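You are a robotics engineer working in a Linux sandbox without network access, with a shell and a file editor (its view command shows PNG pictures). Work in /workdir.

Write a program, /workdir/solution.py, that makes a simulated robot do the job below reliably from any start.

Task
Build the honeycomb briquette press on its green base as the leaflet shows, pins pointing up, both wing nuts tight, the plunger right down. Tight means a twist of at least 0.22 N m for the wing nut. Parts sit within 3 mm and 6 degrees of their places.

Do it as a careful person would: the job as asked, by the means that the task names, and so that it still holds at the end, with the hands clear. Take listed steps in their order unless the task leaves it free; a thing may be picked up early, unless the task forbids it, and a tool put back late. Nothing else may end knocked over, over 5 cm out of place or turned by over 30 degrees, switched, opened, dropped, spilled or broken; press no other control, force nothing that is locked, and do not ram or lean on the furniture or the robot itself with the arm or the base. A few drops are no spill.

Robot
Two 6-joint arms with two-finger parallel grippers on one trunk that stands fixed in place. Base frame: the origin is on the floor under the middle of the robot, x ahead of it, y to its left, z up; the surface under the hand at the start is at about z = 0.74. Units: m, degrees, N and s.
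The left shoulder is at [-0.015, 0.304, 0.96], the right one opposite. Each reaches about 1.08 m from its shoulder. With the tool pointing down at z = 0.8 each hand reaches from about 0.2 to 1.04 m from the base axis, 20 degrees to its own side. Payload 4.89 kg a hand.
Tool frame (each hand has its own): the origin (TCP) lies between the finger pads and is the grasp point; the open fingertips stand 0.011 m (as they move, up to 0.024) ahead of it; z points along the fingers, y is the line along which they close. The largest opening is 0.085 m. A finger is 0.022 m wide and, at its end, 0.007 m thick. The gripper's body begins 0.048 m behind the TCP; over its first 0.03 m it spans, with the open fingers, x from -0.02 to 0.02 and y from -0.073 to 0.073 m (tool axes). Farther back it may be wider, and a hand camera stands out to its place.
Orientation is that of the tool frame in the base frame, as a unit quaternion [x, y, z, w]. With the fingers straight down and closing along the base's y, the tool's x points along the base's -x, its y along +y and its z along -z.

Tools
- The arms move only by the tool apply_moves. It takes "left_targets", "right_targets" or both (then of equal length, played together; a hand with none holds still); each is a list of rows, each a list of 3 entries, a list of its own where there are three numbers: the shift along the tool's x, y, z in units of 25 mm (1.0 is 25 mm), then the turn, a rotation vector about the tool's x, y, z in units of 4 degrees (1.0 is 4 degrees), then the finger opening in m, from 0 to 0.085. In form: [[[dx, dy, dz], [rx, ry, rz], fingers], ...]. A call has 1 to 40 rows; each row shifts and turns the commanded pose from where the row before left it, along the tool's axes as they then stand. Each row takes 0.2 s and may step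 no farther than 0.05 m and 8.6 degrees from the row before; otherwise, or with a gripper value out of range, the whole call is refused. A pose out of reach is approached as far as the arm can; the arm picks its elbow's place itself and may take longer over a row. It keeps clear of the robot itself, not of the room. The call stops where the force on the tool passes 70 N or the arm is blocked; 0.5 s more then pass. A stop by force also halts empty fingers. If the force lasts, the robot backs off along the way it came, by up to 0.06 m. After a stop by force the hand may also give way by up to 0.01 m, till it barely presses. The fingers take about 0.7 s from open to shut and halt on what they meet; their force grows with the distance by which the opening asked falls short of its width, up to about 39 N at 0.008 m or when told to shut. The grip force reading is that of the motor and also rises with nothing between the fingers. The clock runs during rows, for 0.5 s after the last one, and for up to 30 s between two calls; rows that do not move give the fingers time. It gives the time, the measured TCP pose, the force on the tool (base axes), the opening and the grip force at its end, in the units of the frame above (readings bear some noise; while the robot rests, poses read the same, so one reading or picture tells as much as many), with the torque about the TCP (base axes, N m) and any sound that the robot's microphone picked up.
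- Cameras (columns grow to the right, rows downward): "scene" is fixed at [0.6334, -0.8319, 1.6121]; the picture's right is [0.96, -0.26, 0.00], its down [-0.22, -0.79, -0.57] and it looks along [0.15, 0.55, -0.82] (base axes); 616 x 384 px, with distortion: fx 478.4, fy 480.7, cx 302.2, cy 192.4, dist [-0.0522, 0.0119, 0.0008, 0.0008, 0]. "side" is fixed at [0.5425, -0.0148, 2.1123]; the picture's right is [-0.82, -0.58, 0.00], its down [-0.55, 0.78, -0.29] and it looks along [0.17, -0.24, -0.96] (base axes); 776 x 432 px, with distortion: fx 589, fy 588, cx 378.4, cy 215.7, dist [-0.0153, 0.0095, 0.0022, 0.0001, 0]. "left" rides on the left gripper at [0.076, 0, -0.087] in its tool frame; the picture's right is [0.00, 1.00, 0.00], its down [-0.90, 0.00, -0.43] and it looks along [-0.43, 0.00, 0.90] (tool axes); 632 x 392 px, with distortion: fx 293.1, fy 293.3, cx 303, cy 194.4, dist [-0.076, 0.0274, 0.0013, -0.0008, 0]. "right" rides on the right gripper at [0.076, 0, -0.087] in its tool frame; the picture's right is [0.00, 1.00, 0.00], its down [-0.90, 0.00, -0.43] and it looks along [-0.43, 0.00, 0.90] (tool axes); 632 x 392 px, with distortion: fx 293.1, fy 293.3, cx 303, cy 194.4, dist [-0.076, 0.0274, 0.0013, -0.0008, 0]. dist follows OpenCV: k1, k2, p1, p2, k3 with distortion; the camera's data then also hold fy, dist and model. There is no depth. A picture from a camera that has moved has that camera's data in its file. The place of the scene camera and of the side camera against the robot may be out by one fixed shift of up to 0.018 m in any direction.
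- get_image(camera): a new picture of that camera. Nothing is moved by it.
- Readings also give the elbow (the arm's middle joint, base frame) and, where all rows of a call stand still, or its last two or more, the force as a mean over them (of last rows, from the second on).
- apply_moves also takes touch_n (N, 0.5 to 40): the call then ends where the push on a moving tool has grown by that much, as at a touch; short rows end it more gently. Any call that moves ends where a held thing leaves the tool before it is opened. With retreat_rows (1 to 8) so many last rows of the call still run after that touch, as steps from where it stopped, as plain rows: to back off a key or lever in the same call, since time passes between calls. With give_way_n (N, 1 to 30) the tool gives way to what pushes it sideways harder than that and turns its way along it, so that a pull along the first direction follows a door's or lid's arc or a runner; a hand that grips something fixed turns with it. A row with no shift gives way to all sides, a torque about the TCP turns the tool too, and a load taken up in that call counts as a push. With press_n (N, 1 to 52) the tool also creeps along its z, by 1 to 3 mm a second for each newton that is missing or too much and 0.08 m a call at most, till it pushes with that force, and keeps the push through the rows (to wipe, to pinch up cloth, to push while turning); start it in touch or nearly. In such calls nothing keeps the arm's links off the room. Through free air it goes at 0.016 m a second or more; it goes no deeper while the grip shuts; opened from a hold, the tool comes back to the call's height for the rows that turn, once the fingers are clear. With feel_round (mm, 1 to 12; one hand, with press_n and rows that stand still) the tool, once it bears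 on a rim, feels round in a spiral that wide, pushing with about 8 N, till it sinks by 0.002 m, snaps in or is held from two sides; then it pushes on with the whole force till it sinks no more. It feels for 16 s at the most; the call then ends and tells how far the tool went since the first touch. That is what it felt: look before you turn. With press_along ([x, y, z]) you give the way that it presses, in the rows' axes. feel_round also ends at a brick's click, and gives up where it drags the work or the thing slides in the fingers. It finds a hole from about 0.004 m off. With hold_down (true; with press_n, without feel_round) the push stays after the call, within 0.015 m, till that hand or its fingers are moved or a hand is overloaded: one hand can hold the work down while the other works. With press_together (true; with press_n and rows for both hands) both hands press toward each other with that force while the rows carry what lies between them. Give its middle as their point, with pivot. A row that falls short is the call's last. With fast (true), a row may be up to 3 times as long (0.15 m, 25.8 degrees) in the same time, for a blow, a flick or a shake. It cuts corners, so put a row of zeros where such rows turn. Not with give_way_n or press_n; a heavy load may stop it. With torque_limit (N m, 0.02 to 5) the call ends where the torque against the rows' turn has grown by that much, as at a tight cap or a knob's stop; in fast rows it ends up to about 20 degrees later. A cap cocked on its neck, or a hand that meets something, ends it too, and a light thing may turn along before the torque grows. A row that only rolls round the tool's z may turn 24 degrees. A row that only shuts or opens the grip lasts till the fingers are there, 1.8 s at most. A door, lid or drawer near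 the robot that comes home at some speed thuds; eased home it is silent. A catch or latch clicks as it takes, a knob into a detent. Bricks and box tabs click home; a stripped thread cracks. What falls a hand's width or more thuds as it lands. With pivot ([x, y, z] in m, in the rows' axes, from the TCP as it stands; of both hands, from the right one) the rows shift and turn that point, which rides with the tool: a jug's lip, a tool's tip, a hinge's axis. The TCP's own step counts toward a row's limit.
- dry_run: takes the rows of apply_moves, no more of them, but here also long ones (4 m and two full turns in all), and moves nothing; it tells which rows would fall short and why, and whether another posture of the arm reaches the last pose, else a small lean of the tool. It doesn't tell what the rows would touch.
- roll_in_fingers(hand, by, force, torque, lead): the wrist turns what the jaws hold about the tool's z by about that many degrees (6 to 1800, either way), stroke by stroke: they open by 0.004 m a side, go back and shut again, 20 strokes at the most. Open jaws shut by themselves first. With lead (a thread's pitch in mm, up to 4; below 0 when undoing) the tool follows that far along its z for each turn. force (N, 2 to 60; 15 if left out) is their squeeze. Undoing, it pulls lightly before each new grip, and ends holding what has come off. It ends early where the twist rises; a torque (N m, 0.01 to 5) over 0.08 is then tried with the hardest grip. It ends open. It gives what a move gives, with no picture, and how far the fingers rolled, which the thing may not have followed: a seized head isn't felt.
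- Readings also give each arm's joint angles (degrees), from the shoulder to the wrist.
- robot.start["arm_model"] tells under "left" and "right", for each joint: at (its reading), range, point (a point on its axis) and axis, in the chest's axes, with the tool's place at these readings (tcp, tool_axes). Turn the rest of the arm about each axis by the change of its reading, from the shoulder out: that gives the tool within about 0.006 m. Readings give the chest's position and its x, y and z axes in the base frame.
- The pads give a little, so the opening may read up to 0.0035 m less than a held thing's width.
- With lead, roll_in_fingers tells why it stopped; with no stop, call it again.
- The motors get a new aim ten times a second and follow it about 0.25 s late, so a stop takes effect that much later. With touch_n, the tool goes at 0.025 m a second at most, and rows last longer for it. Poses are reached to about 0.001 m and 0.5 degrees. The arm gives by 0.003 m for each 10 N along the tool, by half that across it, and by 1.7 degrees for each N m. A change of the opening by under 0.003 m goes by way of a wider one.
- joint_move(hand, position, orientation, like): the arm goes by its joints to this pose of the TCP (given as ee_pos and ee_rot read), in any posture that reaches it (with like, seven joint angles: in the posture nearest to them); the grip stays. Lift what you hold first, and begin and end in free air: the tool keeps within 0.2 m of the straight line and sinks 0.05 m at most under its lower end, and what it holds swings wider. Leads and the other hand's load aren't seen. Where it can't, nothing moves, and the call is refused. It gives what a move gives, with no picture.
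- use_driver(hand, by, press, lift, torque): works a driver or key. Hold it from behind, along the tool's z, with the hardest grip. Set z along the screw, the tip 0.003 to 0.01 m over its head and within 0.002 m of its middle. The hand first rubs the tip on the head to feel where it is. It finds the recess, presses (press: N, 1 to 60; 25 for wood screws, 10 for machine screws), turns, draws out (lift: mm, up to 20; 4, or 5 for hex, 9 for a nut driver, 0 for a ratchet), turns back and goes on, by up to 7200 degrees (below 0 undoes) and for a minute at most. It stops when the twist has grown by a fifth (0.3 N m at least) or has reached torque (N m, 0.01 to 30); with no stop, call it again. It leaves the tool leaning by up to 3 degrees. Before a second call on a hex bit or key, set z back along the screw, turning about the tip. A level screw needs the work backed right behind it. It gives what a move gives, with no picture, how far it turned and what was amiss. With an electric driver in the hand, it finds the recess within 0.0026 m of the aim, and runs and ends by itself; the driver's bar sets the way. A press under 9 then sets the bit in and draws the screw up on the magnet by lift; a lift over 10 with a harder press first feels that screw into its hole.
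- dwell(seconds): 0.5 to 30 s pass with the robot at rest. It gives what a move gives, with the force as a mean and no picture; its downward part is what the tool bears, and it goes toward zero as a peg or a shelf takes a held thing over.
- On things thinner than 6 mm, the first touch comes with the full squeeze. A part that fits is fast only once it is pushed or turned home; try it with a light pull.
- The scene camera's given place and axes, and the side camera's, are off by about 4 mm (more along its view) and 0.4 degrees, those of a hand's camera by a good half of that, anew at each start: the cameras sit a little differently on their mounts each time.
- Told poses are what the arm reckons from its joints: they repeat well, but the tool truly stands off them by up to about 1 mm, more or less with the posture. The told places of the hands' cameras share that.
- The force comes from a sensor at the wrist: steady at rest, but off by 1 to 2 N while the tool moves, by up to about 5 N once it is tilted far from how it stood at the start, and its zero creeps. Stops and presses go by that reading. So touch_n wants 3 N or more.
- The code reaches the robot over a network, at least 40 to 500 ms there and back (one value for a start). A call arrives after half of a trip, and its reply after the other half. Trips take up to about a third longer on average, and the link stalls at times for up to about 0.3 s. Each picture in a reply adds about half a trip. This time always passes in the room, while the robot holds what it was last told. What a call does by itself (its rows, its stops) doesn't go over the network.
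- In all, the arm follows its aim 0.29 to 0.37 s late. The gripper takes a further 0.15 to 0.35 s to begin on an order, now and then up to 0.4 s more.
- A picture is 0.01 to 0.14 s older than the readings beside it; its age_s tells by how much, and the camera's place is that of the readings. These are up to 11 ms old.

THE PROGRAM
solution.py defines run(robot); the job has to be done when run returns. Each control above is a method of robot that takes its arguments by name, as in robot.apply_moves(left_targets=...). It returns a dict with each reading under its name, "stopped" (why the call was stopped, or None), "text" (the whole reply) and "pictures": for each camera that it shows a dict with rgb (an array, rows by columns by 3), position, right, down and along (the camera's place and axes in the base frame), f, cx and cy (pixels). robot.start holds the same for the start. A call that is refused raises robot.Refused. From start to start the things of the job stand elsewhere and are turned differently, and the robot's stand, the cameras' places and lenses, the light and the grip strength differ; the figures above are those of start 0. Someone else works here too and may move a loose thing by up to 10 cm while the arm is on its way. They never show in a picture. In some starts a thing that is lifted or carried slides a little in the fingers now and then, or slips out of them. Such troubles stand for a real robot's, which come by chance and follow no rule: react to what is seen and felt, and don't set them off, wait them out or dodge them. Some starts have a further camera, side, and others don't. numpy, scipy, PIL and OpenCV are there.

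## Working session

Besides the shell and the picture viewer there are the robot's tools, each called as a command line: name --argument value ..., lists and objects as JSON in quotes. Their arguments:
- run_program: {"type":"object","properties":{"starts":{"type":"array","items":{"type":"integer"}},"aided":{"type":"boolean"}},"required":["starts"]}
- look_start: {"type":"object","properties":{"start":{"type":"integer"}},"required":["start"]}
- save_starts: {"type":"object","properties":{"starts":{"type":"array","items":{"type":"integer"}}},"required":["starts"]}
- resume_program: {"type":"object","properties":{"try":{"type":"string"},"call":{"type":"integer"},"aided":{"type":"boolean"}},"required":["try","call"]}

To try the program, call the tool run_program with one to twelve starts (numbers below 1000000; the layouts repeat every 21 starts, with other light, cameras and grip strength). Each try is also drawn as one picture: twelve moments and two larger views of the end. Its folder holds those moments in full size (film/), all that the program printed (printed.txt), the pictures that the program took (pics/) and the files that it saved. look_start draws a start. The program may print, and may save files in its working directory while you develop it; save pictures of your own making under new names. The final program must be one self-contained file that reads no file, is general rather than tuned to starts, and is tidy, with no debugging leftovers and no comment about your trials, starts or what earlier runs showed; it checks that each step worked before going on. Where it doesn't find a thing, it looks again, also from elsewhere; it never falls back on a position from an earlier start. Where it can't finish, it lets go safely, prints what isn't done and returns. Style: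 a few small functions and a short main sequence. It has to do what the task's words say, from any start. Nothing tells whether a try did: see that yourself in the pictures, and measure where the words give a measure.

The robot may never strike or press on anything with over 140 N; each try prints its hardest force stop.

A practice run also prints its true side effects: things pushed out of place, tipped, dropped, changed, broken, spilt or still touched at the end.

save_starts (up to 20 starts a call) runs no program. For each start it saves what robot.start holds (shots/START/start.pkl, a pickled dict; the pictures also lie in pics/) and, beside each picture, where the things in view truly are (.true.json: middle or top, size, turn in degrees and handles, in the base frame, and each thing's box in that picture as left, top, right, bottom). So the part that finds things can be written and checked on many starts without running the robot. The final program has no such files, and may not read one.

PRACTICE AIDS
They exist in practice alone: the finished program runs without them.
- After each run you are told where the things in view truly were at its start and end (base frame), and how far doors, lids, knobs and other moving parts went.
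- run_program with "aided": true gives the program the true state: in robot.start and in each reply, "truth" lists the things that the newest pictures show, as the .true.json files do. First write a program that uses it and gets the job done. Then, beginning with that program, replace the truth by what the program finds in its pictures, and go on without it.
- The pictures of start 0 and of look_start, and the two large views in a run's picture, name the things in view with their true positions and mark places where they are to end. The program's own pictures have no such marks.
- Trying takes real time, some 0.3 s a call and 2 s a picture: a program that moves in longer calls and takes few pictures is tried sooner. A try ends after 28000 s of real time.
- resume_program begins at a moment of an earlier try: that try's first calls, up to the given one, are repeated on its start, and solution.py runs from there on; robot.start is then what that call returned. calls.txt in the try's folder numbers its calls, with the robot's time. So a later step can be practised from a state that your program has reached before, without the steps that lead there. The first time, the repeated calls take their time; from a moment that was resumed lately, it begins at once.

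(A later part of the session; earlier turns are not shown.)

```bash
cd /workdir; cat src/a_geom.py src/b_parts.py src/c_vision.py
```

```text
"""Builds the honeycomb briquette press with the right arm and its hand camera.

Every part has a wire model. It is found by colour, matched by its edges, looked at
again just before it is gripped, measured in the hand, set down by touch and checked.
Poses are 4 x 4 matrices in the robot's base frame; lengths are in m, angles in degrees.
"""
from contextlib import suppress
from copy import copy
from dataclasses import dataclass, field, replace
from functools import cached_property
from itertools import product
from operator import itemgetter

import cv2
import numpy as np
from scipy.ndimage import grey_closing, grey_erosion, maximum_filter
from scipy.spatial import cKDTree
from scipy.spatial.transform import Rotation


class Trouble(Exception):
    """A step did not work."""


# ---------------------------------------------------------------- geometry

def pose(x=0.0, y=0.0, z=0.0, yaw=0.0):
    return twist([x, y, z, 0, 0, yaw])


def twist(values):
    """The pose made of a shift and a rotation vector."""
    result = np.eye(4)
    result[:3, :3] = Rotation.from_rotvec(np.radians(values[3:])).as_matrix()
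    result[:3, 3] = values[:3]
    return result


def untwist(frame):
    return np.r_[frame[:3, 3], np.degrees(Rotation.from_matrix(frame[:3, :3]).as_rotvec())]


def inverse(frame):
    return np.linalg.inv(frame)


def apply(frame, points):
    return np.asarray(points) @ frame[:3, :3].T + frame[:3, 3]


def apply_each(frames, points):
    return points @ frames[:, :3, :3].transpose(0, 2, 1) + frames[:, None, :3, 3]


def raised(frame, height):
    return pose(z=height) @ frame


def heading(vector):
    return np.degrees(np.arctan2(vector[1], vector[0]))


def yaw_of(frame):
    return heading(frame[:3, 0])


def tilt_of(frame):
    return np.degrees(np.arccos(np.clip(frame[2, 2], -1, 1)))


def wrap(angle, period=360):
    return (angle + period / 2) % period - period / 2


def unit(vectors):
    return vectors / (np.linalg.norm(vectors, axis=-1, keepdims=True) + 1e-12)


def polar(radius, angle, z=0.0):
    angle = np.radians(angle)
    return np.stack(np.broadcast_arrays(radius * np.cos(angle), radius * np.sin(angle), z), -1)


def best_of(results):
    """Of results that begin with a score, the one with the highest."""
    return max(results, key=itemgetter(0))


def apart(first, second):
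    """Level distance between two poses."""
    return np.linalg.norm(first[:2, 3] - second[:2, 3])


# ---------------------------------------------------------------- the parts

def arc(centre, radius, count, start=0, end=360):
    """Edge points with their directions, six numbers each."""
    angles = start + (np.arange(count) + 0.5) * (end - start) / count
    return np.c_[centre + polar(radius, angles), polar(1, angles + 90)]


def line(start, end, count):
    start, end = np.array(start, float), np.array(end, float)
    share = (np.arange(count)[:, None] + 0.5) / count
    return np.c_[start + share * (end - start), np.tile(unit(end - start), (count, 1))]


def both_ends(*edges):
    """The edges together with their copy half a turn round."""
    edges = np.vstack(edges)
    return np.vstack([edges, edges * [-1, -1, 1, -1, -1, 1]])


def thinned(points):
    return points[np.unique(np.round(points / 0.003), axis=0, return_index=True)[1]]


def dotted(edges):
    return thinned(np.vstack([edges[:, :3] + along * edges[:, 3:] for along in (0, -0.002, 0.002, -0.004, 0.004)]))


def honeycomb(radius, z):
    return np.vstack([arc(hole + [0, 0, z], radius, 12) for hole in HOLES])


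def ears(z, hole):
    return both_ends(arc([STUD, 0, z], hole, 14), arc([0.087, 0, z], 0.016, 10, -90, 90),
                     *[line([0.054, y, z], [0.087, y, z], 6) for y in (-0.016, 0.016)])


def wings():
    corners = [(0.0055, 0.011), (0.0111, 0.0237), (0.0177, 0.0237), (0.0188, 0.0135), (0.0132, 0.001)]
    return both_ends(*[line([a[0], y, a[1]], [b[0], y, b[1]], 3)
                       for a, b in zip(corners, corners[1:]) for y in (-0.0019, 0.0019)],
                     *[line([x, -0.0015, z], [x, 0.0015, z], 3) for x, z in corners[1:4]])


@dataclass
class Part:
    """A part's shape about the middle of its foot, and its colour."""
    name: str
    edges: np.ndarray
    period: float                               # it looks the same after this turn; 0 if round
    colour: tuple = ()                          # ranges of log(R/G) and log(G/B)
    patch: tuple = ()                           # radii with and without that colour, and their height
    rods: list = field(default_factory=list)    # round bodies: both ends, the radius at each
    rests: tuple = (0,)                         # heights over the table at which it may stand, as laid out first
    sunk: float = 0.0                           # so much of it may be hidden in a hole while it stands

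    def outline(self, eye):
        """The edges that can be seen from eye, the flanks of the round bodies among them."""
        edges = [self.edges]
        for start, end, first, last in self.rods:
            start, end = np.array(start), np.array(end)
            axis = unit(end - start)
            toward = eye - start - (eye - start) @ axis * axis
            sine = min(first / (np.linalg.norm(toward) + 1e-9), 1.0)
            for side in (-1, 1):
                out = unit(toward) * sine + side * np.cross(axis, unit(toward)) * np.sqrt(1 - sine ** 2)
                edges.append(line(start + first * out, end + last * out, 2 + int((end - start) @ axis / 0.006)))
        edges = np.vstack(edges)
        rays = edges[:, None, :3] + unit(eye - edges[:, None, :3]) * np.arange(0.003, 0.16, 0.004)[:, None]
        for start, end, first, last in self.rods:
            span = np.subtract(end, start)
            share = (rays - start) @ span / (span @ span)
            off = np.linalg.norm(rays - start - share[..., None] * span, axis=-1)
            seen = ~((share > 0) & (share < 1) & (off < 0.93 * (first + share * (last - first)))).any(1)
            edges, rays = edges[seen], rays[seen]
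        return edges

    @cached_property
    def surface(self):
        """Points all along the part's edges and flanks."""
        return dotted(np.vstack([self.outline(eye) for eye in polar(0.3, np.arange(0, 360, 72), 0.3)]))

    @cached_property
    def middle(self):
        return self.surface.mean(0)

    @cached_property
    def outlines(self):
        """A few points of the outline as it is seen from each of the SIDES."""
        return np.array([edges[np.linspace(0, len(edges) - 1, 28).astype(int)]
                         for edges in map(self.outline, self.middle + 0.3 * SIDES)])

    @cached_property
    def solid(self):
        """The surface, with the faces within its edges filled in."""
        rim = dotted(self.edges)
        return thinned(np.vstack([self.surface] + [rim * [share, share, 1] for share in np.linspace(1, 0, 30)]))


SIDES = unit(np.random.default_rng(0).normal(size=(400, 3)))
STUD = 0.088                                    # the studs' distance from the middle of the base
HOLES = np.vstack([[0, 0, 0], polar(0.028, np.arange(0, 360, 60))])
BASE_HEIGHT = 0.022
SLOTS = 0.032 * np.arange(-3, 4)                # along the pin block
GREY = ((-0.3, 0.07), (-0.25, 0.08))
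YELLOW = ((-0.05, 0.5), (0.6, 4))

BASE = Part("base", np.vstack([honeycomb(0.0065, 0), both_ends(
    line([-0.1, 0.057, 0], [0.1, 0.057, 0], 16), line([0.107, -0.05, 0], [0.107, 0.05, 0], 8))]),
    180, ((-2, -0.25), (0, 0.5)), (0.045, 0.125, 0),
    [([x, 0, 0], [x, 0, 0.024], 0.004, 0.004) for x in (-STUD, STUD)])
PLATE = Part("lifting plate", np.vstack([honeycomb(0.007, 0.006), ears(0.006, 0.005), both_ends(
    arc([0, 0, 0.006], 0.052, 20, 22, 158))]), 180, GREY, (0.043, 0.064, 0.006), rests=(0.014, 0))
PIN = Part("pin", np.vstack([arc([0, 0, 0.086], 0.0024, 14), arc([0, 0, 0], 0.006, 14)]), 0, sunk=0.02,
           rests=(0.006, 0, 0.008, 0.022, 0.024, 0.028),
           rods=[([0, 0, 0], [0, 0, 0.076], 0.006, 0.006), ([0, 0, 0.076], [0, 0, 0.086], 0.006, 0.0024)])
END_FOR_END = twist([0, 0, 0.086, 0, 180, 0])
RACK = Part("pin block", both_ends(line([-0.112, 0.024, 0.024], [0.112, 0.024, 0.024], 24),
                                   line([0.112, -0.024, 0.024], [0.112, 0.024, 0.024], 6)), 180)
BARREL = Part("barrel", np.vstack([arc([0, 0, 0.07], 0.048, 40), arc([0, 0, 0.07], 0.045, 40), ears(0.005, 0.0048)]),
              180, ((0.35, 3), (-0.3, 0.6)), (0.04, 0.075, 0.06), [([0, 0, 0.005], [0, 0, 0.069], 0.048, 0.048)])
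NUT = Part("wing nut", np.vstack([wings(), both_ends(
    arc([0, 0, 0.011], 0.0043, 8, 0, 180), arc([0, 0, 0.011], 0.009, 8, 25, 155), arc([0, 0, 0], 0.009, 12, 20, 160))]),
    180, YELLOW, (0.006, 0.028, 0.009), [([0, 0, 0], [0, 0, 0.011], 0.009, 0.009)], (0, 0.022, 0.033, 0.037, 0.041))
COLLAR = Part("collar", np.vstack([arc([0, 0, 0.034], 0.062, 60), arc([0, 0, 0.012], 0.045, 30)]),
              0, YELLOW, (0.055, 0.078, 0.026))
PLUNGER = Part("plunger", np.vstack([honeycomb(0.0072, 0.006), arc([0, 0, 0.006], 0.044, 36)]),
               180, GREY, (0.039, 0.056, 0.006),
               [([0, -0.05, 0.132], [0, 0.05, 0.132], 0.011, 0.011)]
               + [([0, y, 0.006], [0, y, 0.122], 0.003, 0.003) for y in (-0.037, 0.037)])


# ---------------------------------------------------------------- seeing

def sample(image, pixels, method=cv2.INTER_LINEAR):
    """The image at a two-dimensional array of pixel places; zero outside."""
    return cv2.remap(image, pixels.astype(np.float32), None, method)


def grain_of(image, floor):
    """The direction of the edge at each pixel, as a vector at twice its angle; shorter for faint edges."""
    across, down = (np.atleast_3d(cv2.Sobel(image, cv2.CV_32F, *order, scale=1 / 8)) for order in ((1, 0), (0, 1)))
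    doubled = np.dstack([(across ** 2 - down ** 2).sum(2), (2 * across * down).sum(2)])
    return doubled / ((across ** 2 + down ** 2).sum(2)[..., None] + floor)


class View:
    """A picture with its camera. mount corrects the told place of the camera."""

    def __init__(self, picture, mount=np.eye(4)):
        self.told = np.eye(4)
        self.told[:3] = np.array([picture[key] for key in ("right", "down", "along", "position")]).T
        self.mount = mount
        self.focal = np.array([picture["f"], picture.get("fy", picture["f"])])
        self.middle = np.array([picture["cx"], picture["cy"]])
        self.lens = picture.get("dist", [0] * 5)
        rgb = picture["rgb"].astype(np.float32)
        self.light = cv2.GaussianBlur((rgb / 255) ** 2, (0, 0), 0.7)
        logs = np.log(cv2.GaussianBlur(rgb, (0, 0), 0.9) + 4)
        self.tint, self.blue = -np.diff(logs, axis=2), logs[..., 2].copy()
        self.grain = cv2.GaussianBlur(grain_of(logs, 0.003), (0, 0), 0.8)
        self.free = np.pad(np.ones(np.subtract(rgb.shape[:2], 8), np.float32), 4)

    @property
    def camera(self):
        return self.told @ self.mount

    def project(self, points, camera=None):
        local = apply(inverse(self.camera if camera is None else camera), points)
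        x, y = np.moveaxis(np.clip(local[..., :2] / np.maximum(local[..., 2:], 1e-3), -2, 2), -1, 0)
        k1, k2, p1, p2 = self.lens[:4]
        square = x * x + y * y
        gain = 1 + k1 * square + k2 * square ** 2 + 2 * p1 * y + 2 * p2 * x
        return np.stack([x * gain + p2 * square, y * gain + p1 * square], -1) * self.focal + self.middle

    def without(self, bodies):
        """The view with all left out that these convex bodies cover."""
        view = copy(self)
        view.free = self.free.copy()
        for corners in bodies:
            cv2.fillConvexPoly(view.free, cv2.convexHull(self.project(corners).round().astype(np.int32)), 0)
        view.grain = self.grain * view.free[..., None]
        return view

    def matches(self, colour):
        """How well each pixel has the colour, from 0 to 1."""
        low, high = np.array(colour, np.float32).T
        return np.clip(np.minimum(self.tint - low, high - self.tint).min(2) / 0.08 + 0.5, 0, 1) * self.free

    def outline(self, part, place):
        """The part's edges in sight: their points on the part, their pixels and their normals there."""
        edges = part.outline(apply(inverse(place), self.camera[:3, 3]))
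        edges = edges[edges[:, 2] >= part.sunk * (tilt_of(place) < 15)]
        pixels = self.project(apply(place, edges[:, :3]))
        along = unit(self.project(apply(place, edges[:, :3] + 1e-4 * edges[:, 3:])) - pixels)
        seen = sample(self.free, pixels[None])[0] > 0.99
        return edges[seen, :3], pixels[seen], along[seen, ::-1] * [1, -1]

    def nearest_edges(self, pixels, normals, reach):
        """The picture's edges next to these pixels, along the normals, and a weight for each."""
        steps = np.arange(-reach - 1, reach + 1.01, 0.25)
        profile = sample(self.light, pixels[:, None] + steps[:, None] * normals[:, None], cv2.INTER_CUBIC)
        slope = np.linalg.norm((profile[:, 4:] - profile[:, :-4]) / (profile.mean(1, keepdims=True) + 0.004), axis=2)
        before, here, after, steps = slope[:, :-2], slope[:, 1:-1], slope[:, 2:], steps[3:-3]
        peaks = np.sqrt(here) * (here >= before) * (here > after) * np.exp(-0.5 * (steps / reach) ** 2)
        best = np.arange(len(pixels)), peaks.argmax(1)
        fine = (before - after)[best] / np.minimum((before - 2 * here + after)[best], -1e-6) / 8
        weight = np.clip(here[best] / 0.25, 0, 1) ** 2 * (peaks[best] > 0)
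        return pixels + normals * (steps[best[1]] + np.clip(fine, -0.25, 0.25))[:, None], weight


def agreement(views, part, place, shifts=np.zeros((1, 2))):
    """How well the pictures show the part's edges, from -1 to 1, for each level shift of place."""
    total, count = np.zeros(len(shifts)), 0
    for view in views:
        points, pixels, normals = view.outline(part, place)
        if len(points):
            flow = [view.project(apply(place, points) + step) - pixels for step in 0.001 * np.eye(3)[:2]]
            grain = sample(view.grain, pixels + np.tensordot(shifts / 0.001, flow, 1))
            doubled = np.c_[normals[:, 0] ** 2 - normals[:, 1] ** 2, 2 * normals.prod(1)]
            total += grain.reshape(len(shifts), -1) @ doubled.ravel()
            count += len(points)
    return total / max(count, len(part.edges) * (0.3 + 0.2 * len(views)))


def square_grid(reach, step):
    steps = np.arange(-round(reach / step), round(reach / step) + 1) * step
    return np.stack(np.meshgrid(steps, steps), -1)


def search(views, part, place, reach, swing):
    """The best match within reach of place and within swing of its yaw."""
    shifts = square_grid(reach, 0.0015).reshape(-1, 2)
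    step = min(0.2 / np.linalg.norm(part.edges[:, :2], axis=1).max(), 10)
    turns = np.linspace(-swing, swing, 2 * int(swing / step + 0.5) + 1) if part.period else [0]
    scores = np.array([agreement(views, part, place @ pose(yaw=turn), shifts) for turn in turns])
    turn, shift = np.unravel_index(scores.argmax(), scores.shape)
    return pose(*shifts[shift]) @ place @ pose(yaw=turns[turn])


ON_TABLE = [0.01, 0.01, 0, 0, 0, 5]
ANY_WAY = [0.003] * 3 + [3] * 3
MOUNT_PLAY = [0.003] * 3 + [0.4] * 3


def fit(views, part, place, play=ON_TABLE, frame=None, mount_play=[0] * 6, reaches=(4, 2.5, 1.5, 1.5)):
    """Draws the part onto the pictures' edges. play is how far it may be off along and about the axes
    of frame (level ones if left out); with mount_play, the camera's mount is corrected along with it."""
    frame = pose(*apply(place, part.middle)) if frame is None else frame
    scale, mount = np.r_[play, mount_play], views[0].mount
    basis = np.diag(scale)[scale > 0]
    state = np.zeros(len(basis))

    def unpack(state):
        change = state @ basis
        return frame @ twist(change[:6]) @ inverse(frame) @ place, mount @ twist(change[6:])

    def misses(state, found):
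        where, mounted = unpack(state)
        return np.concatenate([((view.project(apply(where, points), view.told @ mounted) - edges) * normals).sum(1)
                               for view, points, normals, edges, _ in found])

    for reach in reaches:
        outlines = [(view, *view.outline(part, unpack(state)[0])) for view in views]
        found = [(view, points, normals, *view.nearest_edges(pixels, normals, reach))
                 for view, points, pixels, normals in outlines if len(points)]
        if not found:
            break
        miss = misses(state, found)
        slopes = np.array([(misses(state + 0.01 * e, found) - miss) / 0.01 for e in np.eye(len(state))]).T
        step = 0 * state
        for _ in range(8):
            weight = np.concatenate([item[-1] for item in found]) / (1 + ((miss + slopes @ step) * 4 / reach) ** 2)
            step = -np.linalg.solve(slopes.T * weight @ slopes + np.eye(len(state)), slopes.T * weight @ miss + state)
        state = state + step
        for view in views:
            view.mount = unpack(state)[1]
    return unpack(state)[0]


def true_mount(views, base):
    """Corrects the camera's mount in views of the base from all sides, and gives the base's pose."""
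    def match(shift):
        for view in views:
            view.mount = pose(*shift)
        place = search(views, BASE, base, 0.009, 0)
        return agreement(views, BASE, place)[0], place
    base = pose(*base[:3, 3], np.median([yaw_of(fit([view], BASE, search([view], BASE, base, 0.02, 6)))
                                         for view in views]))
    _, base = match(max(square_grid(0.012, 0.002).reshape(-1, 2), key=lambda shift: match(shift)[0]))
    return fit(views, BASE, base, mount_play=MOUNT_PLAY, reaches=(4, 4, 2.5, 1.5, 1.5))


def colour_map(views, part, place, reach):
    """Cells around place and how much the pictures have a patch of the part's colour and size there."""
    inner, outer, height = part.patch
    cells = square_grid(reach + outer, 0.003) + place[:2, 3]
    points = np.dstack([cells, np.full(cells.shape[:2], place[2, 3] + height)])
    pixels = [view.project(points) for view in views]
    colour = sum(sample(view.matches(part.colour), at) for view, at in zip(views, pixels))
    colour /= sum(sample(view.free, at) for view, at in zip(views, pixels)) + 0.5
    radii = np.linalg.norm(square_grid(outer + 0.003, 0.003), axis=2)
    inside, outside = (abs(radii - radius) < 0.003 for radius in (inner, outer))
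    scores = cv2.filter2D(colour, -1, inside / inside.sum() - outside / outside.sum())
    return cells, scores * (np.linalg.norm(cells - place[:2, 3], axis=2) <= reach)


def edge_map(views, part, place, reach):
    """The same for a round part without a colour of its own, by its edges alone."""
    shifts = square_grid(0.02, 0.002)
    scores = np.block([[agreement(views, part, pose(*tile) @ place, shifts.reshape(-1, 2)).reshape(shifts.shape[:2])
                        for tile in row] for row in square_grid(reach, 0.042)])
    return square_grid((len(scores) - 1) * 0.001, 0.002) + place[:2, 3], scores


def find(views, part, place, reach, count=3):
    """Upright parts within reach of place, at its height: (score, pose), the best first."""
    cells, scores = (colour_map if part.colour else edge_map)(views, part, place, reach)
    tops = (scores == maximum_filter(scores, 9)) & (scores > 0.1)
    results = []
    for k in np.argsort(-scores[tops])[:count]:
        spot = pose(*cells[tops][k], place[2, 3])
        spot = fit(views, part, search(views, part, spot, 0.009 if part.colour else 0.002, part.period / 2))
        colour = colour_map(views, part, spot, 0.001)[1].max() if part.colour else scores[tops][k]
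        results.append(((agreement(views, part, spot)[0] + colour) / 2, spot))
    results.sort(key=lambda result: -result[0])
    return [result for k, result in enumerate(results)
            if all(apart(result[1], other[1]) > 0.012 for other in results[:k])]


def find_rack(views, place, reach):
    """The pin block within reach of place, by its row of pins: (score, pose)."""
    def row_score(rack):
        return np.mean([agreement(views, PIN, rack @ pose(slot, 0, PIN.rests[0]), shifts).max() for slot in SLOTS])
    cells, scores = edge_map(views, PIN, raised(place, PIN.rests[0]), reach)
    rows, columns = np.indices(scores.shape)
    grid, scores, best = np.dstack([columns, rows]), np.clip(scores, 0, 0.4).astype(np.float32), (0, place)
    for yaw in np.arange(0, 180, 0.75):
        total = np.mean([sample(scores, grid + slot[:2] / 0.002) for slot in polar(SLOTS, yaw)], axis=0)
        if total.max() > best[0]:
            best = total.max(), pose(*cells.reshape(-1, 2)[total.argmax()], place[2, 3], yaw)
    shifts = square_grid(0.002, 0.001).reshape(-1, 2)
    rack = max((best[1] @ pose(slot) for slot in SLOTS[1:-1]), key=row_score)
    return row_score(rack), rack


def gleam(view, places):
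    """How well a bright streak runs the length of a pin, and no farther, at each of the places."""
    feet, axes = places[:, None, :3, 3], places[:, None, :3, 2]
    points, eye = feet + axes * np.r_[-0.006, np.linspace(0.005, 0.078, 6), 0.092][:, None], unit(view.camera[:3, 3] - feet)
    side, top = unit(np.cross(axes, eye)), unit(np.cross(axes, np.cross(eye + [0, 0, 1], axes)))
    bright, *flanks = (sample(view.blue, view.project(points + 0.0057 * out)) for out in (top, side, -side))
    streak = np.clip((bright - np.max(flanks, axis=0)) / 0.4, -0.3, 1) * sample(view.free, view.project(points))
    return streak[:, 1:-1].mean(1) - np.clip(streak[:, [0, -1]], 0, 1).mean(1) / 2


def match_ends(view, place):
    """Slides a pin along and across its length to where its ends fit the edges and greyness: (score, pose)."""
    along, across = np.arange(-0.06, 0.1461, 0.0005)[:, None, None], np.arange(-0.017, 0.0171, 0.0005)[:, None]
    side = unit(np.cross(place[:3, 2], view.camera[:3, 3] - apply(place, PIN.middle)))
    cells = place[:3, 3] + along * place[:3, 2] + across * side
    pixels = view.project(cells)
    grey = -sample(view.tint, pixels).sum(2)
    seen = np.dstack([grain_of(np.log(sample(view.light, pixels) + 0.003), 0.008),
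                      np.interp(grey, np.percentile(grey, (50, 88)), (0, 1))]) * sample(view.free, pixels)[..., None]
    hull = np.vstack([arc(rod[end], rod[end + 2], 24)[:, :3] for rod in PIN.rods for end in (0, 1)])
    hull = cv2.convexHull((16 * view.project(apply(place, hull))).astype(np.int32))
    shape = cv2.GaussianBlur(sample(cv2.fillConvexPoly(0 * view.free, hull, 1, shift=4), pixels), (0, 0), 0.8)
    model = np.dstack([grain_of(shape, 0.05), 2 * (shape - cv2.GaussianBlur(shape, (0, 0), 3))])
    model = (model * np.where(abs(along - 0.043) > 0.026, 1, 0.2))[100:-100, 13:-13]
    scores = cv2.matchTemplate(seen.astype(np.float32), model.astype(np.float32), cv2.TM_CCORR)
    best = np.unravel_index(scores.argmax(), scores.shape)
    return scores[best] / (abs(model).sum() + 1e-6), pose(*cells[best] - cells[100, 13]) @ place


def match_pin(view, place, swing=0):
    """The best match for a pin that points the way of place, and how much better it is than the other way."""
    middle = pose(*apply(place, [0, 0, 0.043]))
    turned = [middle @ pose(yaw=turn) @ inverse(middle) @ place for turn in range(-swing, swing + 1, 2)]
    ahead, back = (best_of(match_ends(view, guess @ way) for guess in turned) for way in (np.eye(4), END_FOR_END))
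    return *best_of([ahead, (back[0], back[1] @ END_FOR_END)]), ahead[0] - back[0]


def match_hole(views, seat):
    """The best match for a pin that stands in a hole, however it leans there."""
    leans = [twist([0, 0, 0.007, *lean, 0]) @ pose(z=-0.007) for lean in square_grid(4.5, 1.5).reshape(-1, 2)]
    return best_of((agreement(views, PIN, seat @ lean)[0], seat @ lean) for lean in leans if tilt_of(lean) < 5.5)


def likeness(views, part, places):
    """A quick score up to 1 for each of many poses: by the part's edges and its colour, or a lying pin's gleam."""
    total, seen, standing = np.zeros(len(places)), 0.5, places[:, 2, 2] ** 2
    for view in views:
        eyes = np.einsum("nij,ni->nj", places[:, :3, :3], view.camera[:3, 3] - places[:, :3, 3]) - part.middle
        edges = part.outlines[(eyes @ SIDES.T).argmax(1)]
        pixels, ahead = (view.project(apply_each(places, edges[..., :3] + step * edges[..., 3:])) for step in (0, 1e-4))
        x, y = np.moveaxis(unit(ahead - pixels), -1, 0)
        edged = (sample(view.grain, pixels) * np.dstack([y * y - x * x, -2 * x * y])).sum(2).mean(1)
        if part.colour:
            colour = cv2.GaussianBlur(cv2.dilate(view.matches(part.colour), None), (0, 0), 1) * view.free
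            total += edged + sample(colour, pixels).mean(1)
        else:
            total += edged * (1 + standing) + gleam(view, places) * (1 - standing)
        seen += sample(view.free, pixels).mean(1)
    return total / seen / 2


def hunt(score, part, near, ground):
    """The best pose for a part that rests on the ground in any way: random poses, bred by their score."""
    rng, count = np.random.default_rng(0), 30000
    turns = Rotation.from_quat(rng.normal(size=(count, 4)) * np.where(np.arange(count)[:, None] % 4, 1, [0, 0, 1, 1]))
    middles = rng.normal(near, rng.uniform(0.02, 0.15, (count, 1)))
    hull = part.surface[::len(part.surface) // 40] - part.middle
    for scale in np.geomspace(1, 0.06, 14):
        places = np.tile(np.eye(4), (len(middles), 1, 1))
        places[:, :3, :3], places[:, :2, 3] = turns.as_matrix(), middles[:, :2]
        points = apply_each(places, hull)
        rest, steep = (ground(points) - points[..., 2]).max(1), places[:, 2, 2] > 0.9
        middles[:, 2] = np.clip(middles[:, 2], rest - 0.001 - part.sunk * steep, rest + 0.003)
        places[:, :3, 3] = middles - turns.apply(part.middle)
        order = np.argsort(4 * np.minimum(middles[:, 2] - ground(middles[:, None])[:, 0], 0.014) - score(places))
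        kinds = np.c_[middles / 0.02, 1.5 * places[:, :3, 2], 1.5 * abs(places[:, :3, 0]) * bool(part.period)].round()
        best = order[np.sort(np.unique(kinds[order], axis=0, return_index=True)[1])][:int(600 * scale ** 1.5)]
        young = np.repeat(best, int(40 / scale ** 0.7))
        size = scale * rng.random((len(young), 1)) ** 1.5 * (np.diff(young, prepend=-1) == 0)[:, None]
        flips = np.pi * np.eye(10, 3)[rng.integers(0, 10, len(young))] * (size > 0)
        turns = Rotation.from_rotvec(rng.normal(0, 0.4 * size, flips.shape)) * turns[young] * Rotation.from_rotvec(flips)
        middles = rng.normal(middles[young], 0.015 * size)
    return places[order[0]]


def fingertip(opening):
    """How far the fingertips stand ahead of the TCP."""
    return np.sqrt(0.0575 ** 2 - (opening / 2 - 0.0057) ** 2) - 0.0335


def finger_bodies(tool, opening):
    tip = fingertip(opening) + 0.0005
    return [apply(tool, [[x, side * (opening / 2 + y), z] for z, half, thick in sections
                         for x in (-half, half) for y in (0.0003, thick)]) for side in (-1, 1)
            for sections in (((tip, 0.012, 0.009), (tip - 0.007, 0.012, 0.015), (tip - 0.042, 0.013, 0.016)),
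                             ((tip - 0.04, 0.015, 0.016), (tip - 0.046, 0.02, 0.03), (-0.07, 0.02, 0.065)))]
```

```bash
cd /workdir; cat src/d_hand.py src/e_bench.py
```

```text
# ---------------------------------------------------------------- the hand

DOWN = np.diag([-1.0, 1, -1, 1])    # fingers down, closing along y, the camera on the -x side
SHOULDER = np.array([0.06, -0.42, 0.96])
REACH = 0.812                       # from the shoulder to the first wrist joint
SCATTER = np.array([0.0003] * 3 + [0.2] * 3)


def wrist(tool):
    """The way from the shoulder to the first wrist joint, and the hand's roll from the middle of its range."""
    centre = apply(tool, [0, 0, -0.242]) - SHOULDER
    side = polar(1, heading(centre) + np.degrees(np.arccos(0.134 / np.hypot(*centre[:2]))))
    link = unit(np.cross(tool[:3, 2], side))
    return centre - 0.134 * side - 0.1 * link, heading(-link @ tool[:3, :3])


def within_reach(tool):
    way = wrist(tool)[0]
    return pose(*unit(way) * min(REACH - np.linalg.norm(way), 0)) @ tool


def lean_of(tool):
    return tilt_of(tool @ DOWN)


def boxes(opening):
    """The hand from its fingertips to its wrist: least and greatest x, y and z of each section."""
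    tip, half = fingertip(opening), opening / 2
    return np.array([[(left, -wide, back), (right, wide, front)] for left, right, wide, back, front in [
        (-0.011, 0.011, half + 0.007, tip - 0.007, tip),
        (-0.012, 0.012, half + 0.013, tip - 0.042, tip - 0.007),
        (-0.02, 0.02, half + 0.036, tip - 0.06, tip - 0.042),
        (-0.02, 0.02, half / 4 + 0.063, -0.085, tip - 0.06),
        (-0.045, 0.1, 0.045, -0.2, -0.085),
        (-0.07, 0.07, 0.07, -0.31, -0.19)]])


def room(tool, opening, points):
    """The gap between the hand and the nearest of these points."""
    local = apply(inverse(tool), points)
    return min(np.maximum(low - local, local - high).max(1).min() for low, high in boxes(opening))


def lowest(tool, opening):
    return tool[2, 3] + (boxes(opening) * tool[2, :3]).min(1).sum(1).min()


def between(start, goal, step):
    """Poses on the straight way to goal; the wrist rolls the way round that its range allows."""
    turn = wrist(goal)[1] - wrist(start)[1]
    turn += wrap(heading(-goal[:3, 0]) - heading(-start[:3, 0]) - turn)
    lean = untwist(inverse(start) @ pose(yaw=-turn) @ goal)[3:]
    way = goal[:3, 3] - start[:3, 3]
    count = int(np.ceil(max(np.linalg.norm(way) / step, (abs(turn) + np.linalg.norm(lean)) / 8, 1)))
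    path = []
    for share in np.arange(1, count + 1) / count:
        path.append(pose(yaw=share * turn) @ start @ twist(np.r_[0, 0, 0, share * lean]))
        path[-1][:3, 3] = start[:3, 3] + share * way
    return path


class Hand:
    """The right arm with its fingers and camera."""

    def __init__(self, robot):
        self.robot, self.mount, self.opening = robot, np.eye(4), 0.085
        self.held = 0.0                 # the width of what is in the fingers
        self.clear = 0.9                # the height that clears everything on the table
        self.note(robot.start)
        self.aim = self.tool

    def note(self, reply):
        """Takes in a reply's readings; tells whether the call ran to its end."""
        self.tool = pose(*reply["right_ee_pos"])
        self.tool[:3, :3] = Rotation.from_quat(reply["right_ee_rot"]).as_matrix()
        self.width = reply["right_gripper_width"]
        self.force, self.torque = np.array(reply["right_force"]), np.array(reply["right_ft_torque"])
        return not reply.get("stopped")

    def follow(self, path, loaded=False, **options):
        """Goes through the poses, a row each. In free air, the aim takes up any miss beyond the arm's scatter."""
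        steps = [untwist(inverse(a) @ b) for a, b in zip([self.aim] + path, path)]
        rows = [[list(step[:3] / 0.025), list(step[3:] / 4), self.opening] for step in steps]
        done = all(self.note(self.robot.apply_moves(right_targets=rows[k:k + 40], **options))
                   for k in range(0, len(rows), 40))
        miss = untwist(inverse(path[-1]) @ self.tool) * (not loaded)
        self.aim = path[-1] @ twist(miss - np.clip(miss, -SCATTER, SCATTER)) if done else self.tool
        if self.width < self.held * 0.4:
            self.held = 0.0
            raise Trouble("it slipped out of the fingers")
        return done

    def move(self, *goals, step=0.03, **options):
        path = [self.aim]
        for goal in goals:
            path += between(path[-1], goal, step)
        return self.follow([within_reach(place) for place in path[1:] + path[-1:]], **options)

    def rise(self, height, **options):
        return self.move(raised(self.aim, height), **options)

    def go(self, *goals):
        if not self.move(*goals) or apart(goals[-1], self.tool) > 0.005:
            raise Trouble("the hand did not get to its goal")

    def travel(self, goal):
        """Takes the empty hand up, across and down to goal."""
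        height = max(self.clear + 0.025, goal[2, 3]) if apart(goal, self.tool) > 0.02 else goal[2, 3]
        self.go(*[raised(place, max(height - place[2, 3], 0)) for place in (self.tool, goal)], goal)

    def settle(self, goal):
        """Ends right on goal. The last steps are downward ones, as tiny corrections alone are not followed."""
        for height in (0.008, 0.004, 0):
            self.go(raised(goal, height))

    def fingers(self, opening):
        self.opening, self.held = opening, 0.0
        self.follow([self.aim] * 2, loaded=True)

    def look(self):
        reply = self.robot.get_image(camera="right")
        return View(reply["pictures"]["right"], self.mount).without(finger_bodies(self.tool, self.width))


# ---------------------------------------------------------------- the table

@dataclass(eq=False)
class Thing:
    """A part and what is known of it."""
    part: Part
    place: np.ndarray                           # where it was last seen or put
    lost: bool = True
    grip: np.ndarray = None                     # its pose in the tool's frame while it is held
    misses: list = field(default_factory=list)  # poses at which the hand failed to take it

    @property
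    def fallen(self):
        return tilt_of(self.place) > 40

    def give_up_place(self):
        """Notes that the hand could not take the thing where it was thought to be."""
        self.lost = True
        self.misses.append(self.place)

    def failures(self, places):
        """How often the hand failed at about each of these poses."""
        middles = apply_each(np.array([*self.misses, *places]), self.part.middle[None])[:, 0]
        count = len(self.misses)
        return (np.linalg.norm(middles[count:, None] - middles[:count], axis=2) < 0.012).sum(1)


def survey(hand, place, turn=0):
    """Eight pictures from above place, all the way round."""
    hand.opening = 0.085
    views = []
    for yaw, ahead, height in ([(y, 0.04, 0.25) for y in (-45, -135)] + [(y, 0, 0.16) for y in (-135, -45, 45, 135)]
                               + [(y, 0.04, 0.25) for y in (135, 45)]):
        height = max(place[2, 3] + height, hand.clear + 0.025)
        hand.travel(within_reach(pose(*place[:2, 3], height, yaw + turn) @ pose(ahead) @ DOWN))
        views.append(hand.look())
    return views


def find_base(hand):
    """The base's pose and the survey that shows it."""
    views = [View(picture) for picture in hand.robot.start["pictures"].values()]
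    level = pose(0.6, -0.2, 0.74 + BASE_HEIGHT)
    cells, scores = colour_map(views, BASE, level, 0.7)
    place = pose(*cells.reshape(-1, 2)[scores.argmax()], level[2, 3])
    for turn in (0, 20):
        views = survey(hand, place, turn)
        for _, base in find(views, BASE, place, 0.1 + turn / 100, 1):
            place = base = true_mount(views, pose(*base[:3, 3], wrap(yaw_of(base), 180)))
            if agreement(views, BASE, base)[0] > 0.6:
                base = fit(views, BASE, raised(base, feel_height(hand, base)), mount_play=MOUNT_PLAY)
                hand.mount = views[0].mount
                log('base', untwist(base), untwist(hand.mount), agreement(views, BASE, base))
                return base, views
    raise Trouble("the base was not found")


def feel_height(hand, base):
    """How much higher the base's top is felt than it was thought to be."""
    spot = base @ pose(0.055, 0, fingertip(0)) @ DOWN
    hand.opening = 0
    hand.go(raised(spot, 0.06), raised(spot, 0.008))
    if hand.move(raised(spot, -0.01), step=0.001, touch_n=4):
        raise Trouble("the base was not felt")
    return hand.tool[2, 3] - spot[2, 3]


def leaving_out(views, things):
    bodies = [apply(thing.place, np.vstack([thing.part.surface * [1.05, 1.05, share] for share in (0, 1)]))
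              for thing in things if not thing.lost]
    return [view.without(bodies) for view in views]


class Bench:
    """The base and the parts around it."""

    def __init__(self, hand):
        self.hand = hand
        self.base, views = find_base(hand)
        self.table = raised(self.base, -BASE_HEIGHT)
        self.things = [Thing(part, self.table) for part in [PLATE, BARREL, COLLAR, PLUNGER, NUT, NUT] + [PIN] * 7]
        self.plate, self.barrel, self.collar, self.plunger = self.things[:4]
        self.nuts, self.pins = self.things[4:6], self.things[6:]
        self.fixtures = [apply(self.base, BASE.solid)]
        for thing in self.things[:6]:
            level = raised(self.table, thing.part.rests[0])
            for score, place in find(self.only(thing.part, views), thing.part, level, 0.36, 8)[:1]:
                log('spot', thing.part.name, score, untwist(place))
                thing.place, thing.lost = place, score < 0.47
        if not self.plate.lost:
            self.fixtures.append(apply(raised(self.plate.place, -0.006), PLATE.solid))
        score, rack = find_rack(self.only(PIN, views), self.table, 0.33)
        log('rack', score, untwist(rack))
        if score > 0.25:
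            self.fixtures.append(apply(rack, RACK.solid))
            for pin, slot in zip(self.pins, SLOTS):
                pin.place, pin.lost = fit(views, PIN, rack @ pose(slot, 0, PIN.rests[0])), False
        self.before = views, [copy(thing) for thing in self.things]

    def only(self, part, views):
        """The views without the known things that could be taken for this part."""
        return leaving_out(views, [other for other in self.things
                                   if other.part.colour == part.colour or part is PIN and other.part is not PLATE])

    def relief(self):
        """The height of the table and the low things on it, as a function of points."""
        points, corner = self.points(None), self.table[:3, 3] - [0.6, 0.6, 0]
        points = (points[points[:, 2] < corner[2] + 0.035] - corner) / 0.003
        heights = np.zeros((400, 400), np.float32)
        np.maximum.at(heights, tuple(np.clip(points[:, 1::-1].round().astype(int), 0, 399).T), points[:, 2] * 0.003)
        heights = grey_erosion(grey_closing(heights, 5), 3)
        return lambda points: corner[2] + sample(heights, (points - corner)[..., :2] / 0.003, cv2.INTER_NEAREST)

    def spot(self, thing, views, seats, reach):
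        """The thing's likeliest pose in a survey, with its score: in a seat, standing within reach of where
        it was, or fallen. Whatever else looked like it in the survey before counts against a pose."""
        def score(places):
            away = np.linalg.norm(apply_each(places, part.middle[None])[:, 0] - self.table[:3, 3], axis=1)
            return (likeness(shown, part, places) - np.clip(likeness(before, part, places), 0, 1)
                    - 10 * np.maximum(away - (0.36 if part.colour else 0.25), 0) - 0.06 * thing.failures(places))
        part, (before, things) = thing.part, self.before
        for seat in seats * (part is PIN):
            match, place = match_hole(views, seat)
            if match > 0.31:
                return 1.0, place
        before = leaving_out(self.only(part, before), [other for other in things if other.part is part])
        shown = self.only(part, views)
        fallen = hunt(score, part, thing.place[:3, 3], self.relief())
        places = [fallen if part.period else fallen @ pose(yaw=heading(fallen[2]))]
        places += [fit(shown, part, seat) for seat in seats * (part is not PIN)]
        for rest in part.rests:
            level = pose(*thing.place[:2, 3], self.table[2, 3] + rest)
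            places += [place for _, place in find(shown, part, level, reach)]
        scores = score(np.array(places)) + (0.06 if part.colour else 0.2) * (np.arange(len(places)) > 0)
        log('spot', part.name, np.sort(scores[1:])[::-1][:4].round(2), scores[0].round(2), untwist(places[0]), 'tilt %.0f' % tilt_of(places[0]), '->', untwist(places[scores.argmax()]))
        return scores.max(), places[scores.argmax()]

    def locate(self, thing, seats=()):
        """Looks for a thing whose place is not known: from over the base, and in doubt from nearer to it."""
        if not thing.lost:
            return
        if len(thing.misses) > 11:
            raise Trouble(f"the {thing.part.name} cannot be picked up")
        best, centre = (-1, thing.place), self.base
        for turn, reach, least in ((0, 0.13, 0.48), (20, 0.13, 0.48), (-20, 0.3, 0.42), (0, 0.3, 0.33)):
            views = survey(self.hand, centre, turn)
            best = best_of([best, self.spot(thing, views, list(seats), reach)])
            if best[0] > least:
                thing.place, thing.lost = best[1], False
                self.hand.clear = max(self.points(None)[:, 2].max() + 0.015, 0.9)
                return
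            way = ((best[1] if best[0] > 0.3 else thing.place) - self.base)[:3, 3] * [1, 1, 0]
            centre = pose(*unit(way) * min(np.linalg.norm(way), 0.11)) @ self.base
        raise Trouble(f"the {thing.part.name} was not found")

    def review(self):
        """Surveys the table anew, and looks for whatever is no longer where it was."""
        views = survey(self.hand, self.base)
        log('review', np.round([agreement(views, thing.part, thing.place)[0] for thing in self.things], 2))
        for thing in self.things:
            thing.lost |= agreement(views, thing.part, thing.place)[0] < (0.29 if thing.part is PIN else 0.15)
        for thing in self.things:
            self.locate(thing, [thing.place])
        self.before = views, [copy(thing) for thing in self.things]

    def points(self, but):
        """Points all over the fixtures and the other things."""
        return np.vstack(self.fixtures + [apply(thing.place, thing.part.solid) for thing in self.things
                                          if thing is not but and not thing.lost])

    def margin(self, tool, opening, points):
        """The least of the hand's margins at this pose: room, reach and roll. Below zero it does not go there."""
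        way, roll = wrist(tool)
        margins = [0.015, (REACH - np.linalg.norm(way)) / 3, (168 - abs(roll)) / 1500, (65 - lean_of(tool)) / 300]
        if lowest(tool, opening) < self.table[2, 3]:
            margins.append(lowest(tool, opening) - self.table[2, 3])
        if lean_of(tool) > 25:
            margins += self.leaning_margins(tool, points)
        return min(margins + [room(tool, opening, points)]) if min(margins) > -0.01 else min(margins) - 0.1

    def leaning_margins(self, tool, points):
        """A leaning hand keeps its wrist over the parts or the robot's side, and low only toward the robot."""
        centre, way = self.base[:3, 3], wrist(tool)[0]
        joint = SHOULDER + way + polar(np.array([0, 0.07, 0.14]), heading(way) + 90)
        over = 0.25 - apart(tool @ pose(z=-0.242), pose(*centre + 0.15 * unit(SHOULDER - centre)))
        near = 0.22 - apart(pose(*joint[0]), pose(*centre - 0.25 * unit(centre * [1, 1, 0])))
        height = joint[0, 2] - self.table[2, 3]
        gap = np.linalg.norm(points[::5, None] - joint, axis=2).min() - 0.06
        return [over / 3, max(height - 0.165, min(height - 0.085, near / 3)), gap]

    def ease(self, tool, opening, points):
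        """The margin, with a liking for the camera toward the press."""
        margin = self.margin(tool, opening, points)
        return margin - (margin < 0) - 0.02 * apart(tool @ pose(0.08), self.base) - 5e-6 * abs(wrist(tool)[1])

    def easiest(self, thing, places, grasp, opening):
        points = self.points(thing)
        best = max(places, key=lambda place: self.ease(place @ grasp, opening, points) - 0.02 * apart(place, thing.place))
        log('easiest', thing.part.name, untwist(best), 'margin %.4f roll %.0f' % (self.margin(best @ grasp, opening, points), wrist(best @ grasp)[1]))
        return best

    def route(self, thing, goal):
        """The hand's way with the held thing to goal: round the press, and no higher than it has to be."""
        start, points, centre = self.hand.aim, self.points(thing), self.base[:3, 3]
        path = [start] + between(start, goal, 0.025)
        radii = [apart(tool @ thing.grip, self.base) for tool in path]
        for k, radius in enumerate(radii):
            outward = unit(((path[k] @ thing.grip)[:3, 3] - centre) * [1, 1, 0])
            path[k] = pose(*outward * max(min(radii[0], radii[-1]) - radius, 0)) @ path[k]
        swept = [apply(tool @ thing.grip, thing.part.solid) for tool in path]
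        feet = [body[:, 2].min() for body in swept]
        under = cKDTree(np.vstack(swept)[:, :2]).query(points[:, :2], distance_upper_bound=0.01)[0] < 1
        height = max(points[under, 2].max(initial=self.table[2, 3] + 0.025) + 0.015, feet[0] + 0.02, feet[-1])
        for height in height + np.arange(0, 0.15, 0.01):
            level = [raised(tool, height - foot) for tool, foot in zip(path, feet)]
            if min(room(tool, self.hand.width, points) for tool in level) > 0.006:
                break
        log('route', thing.part.name, 'foot %.3f' % height, len(path))
        return level + [goal]
```

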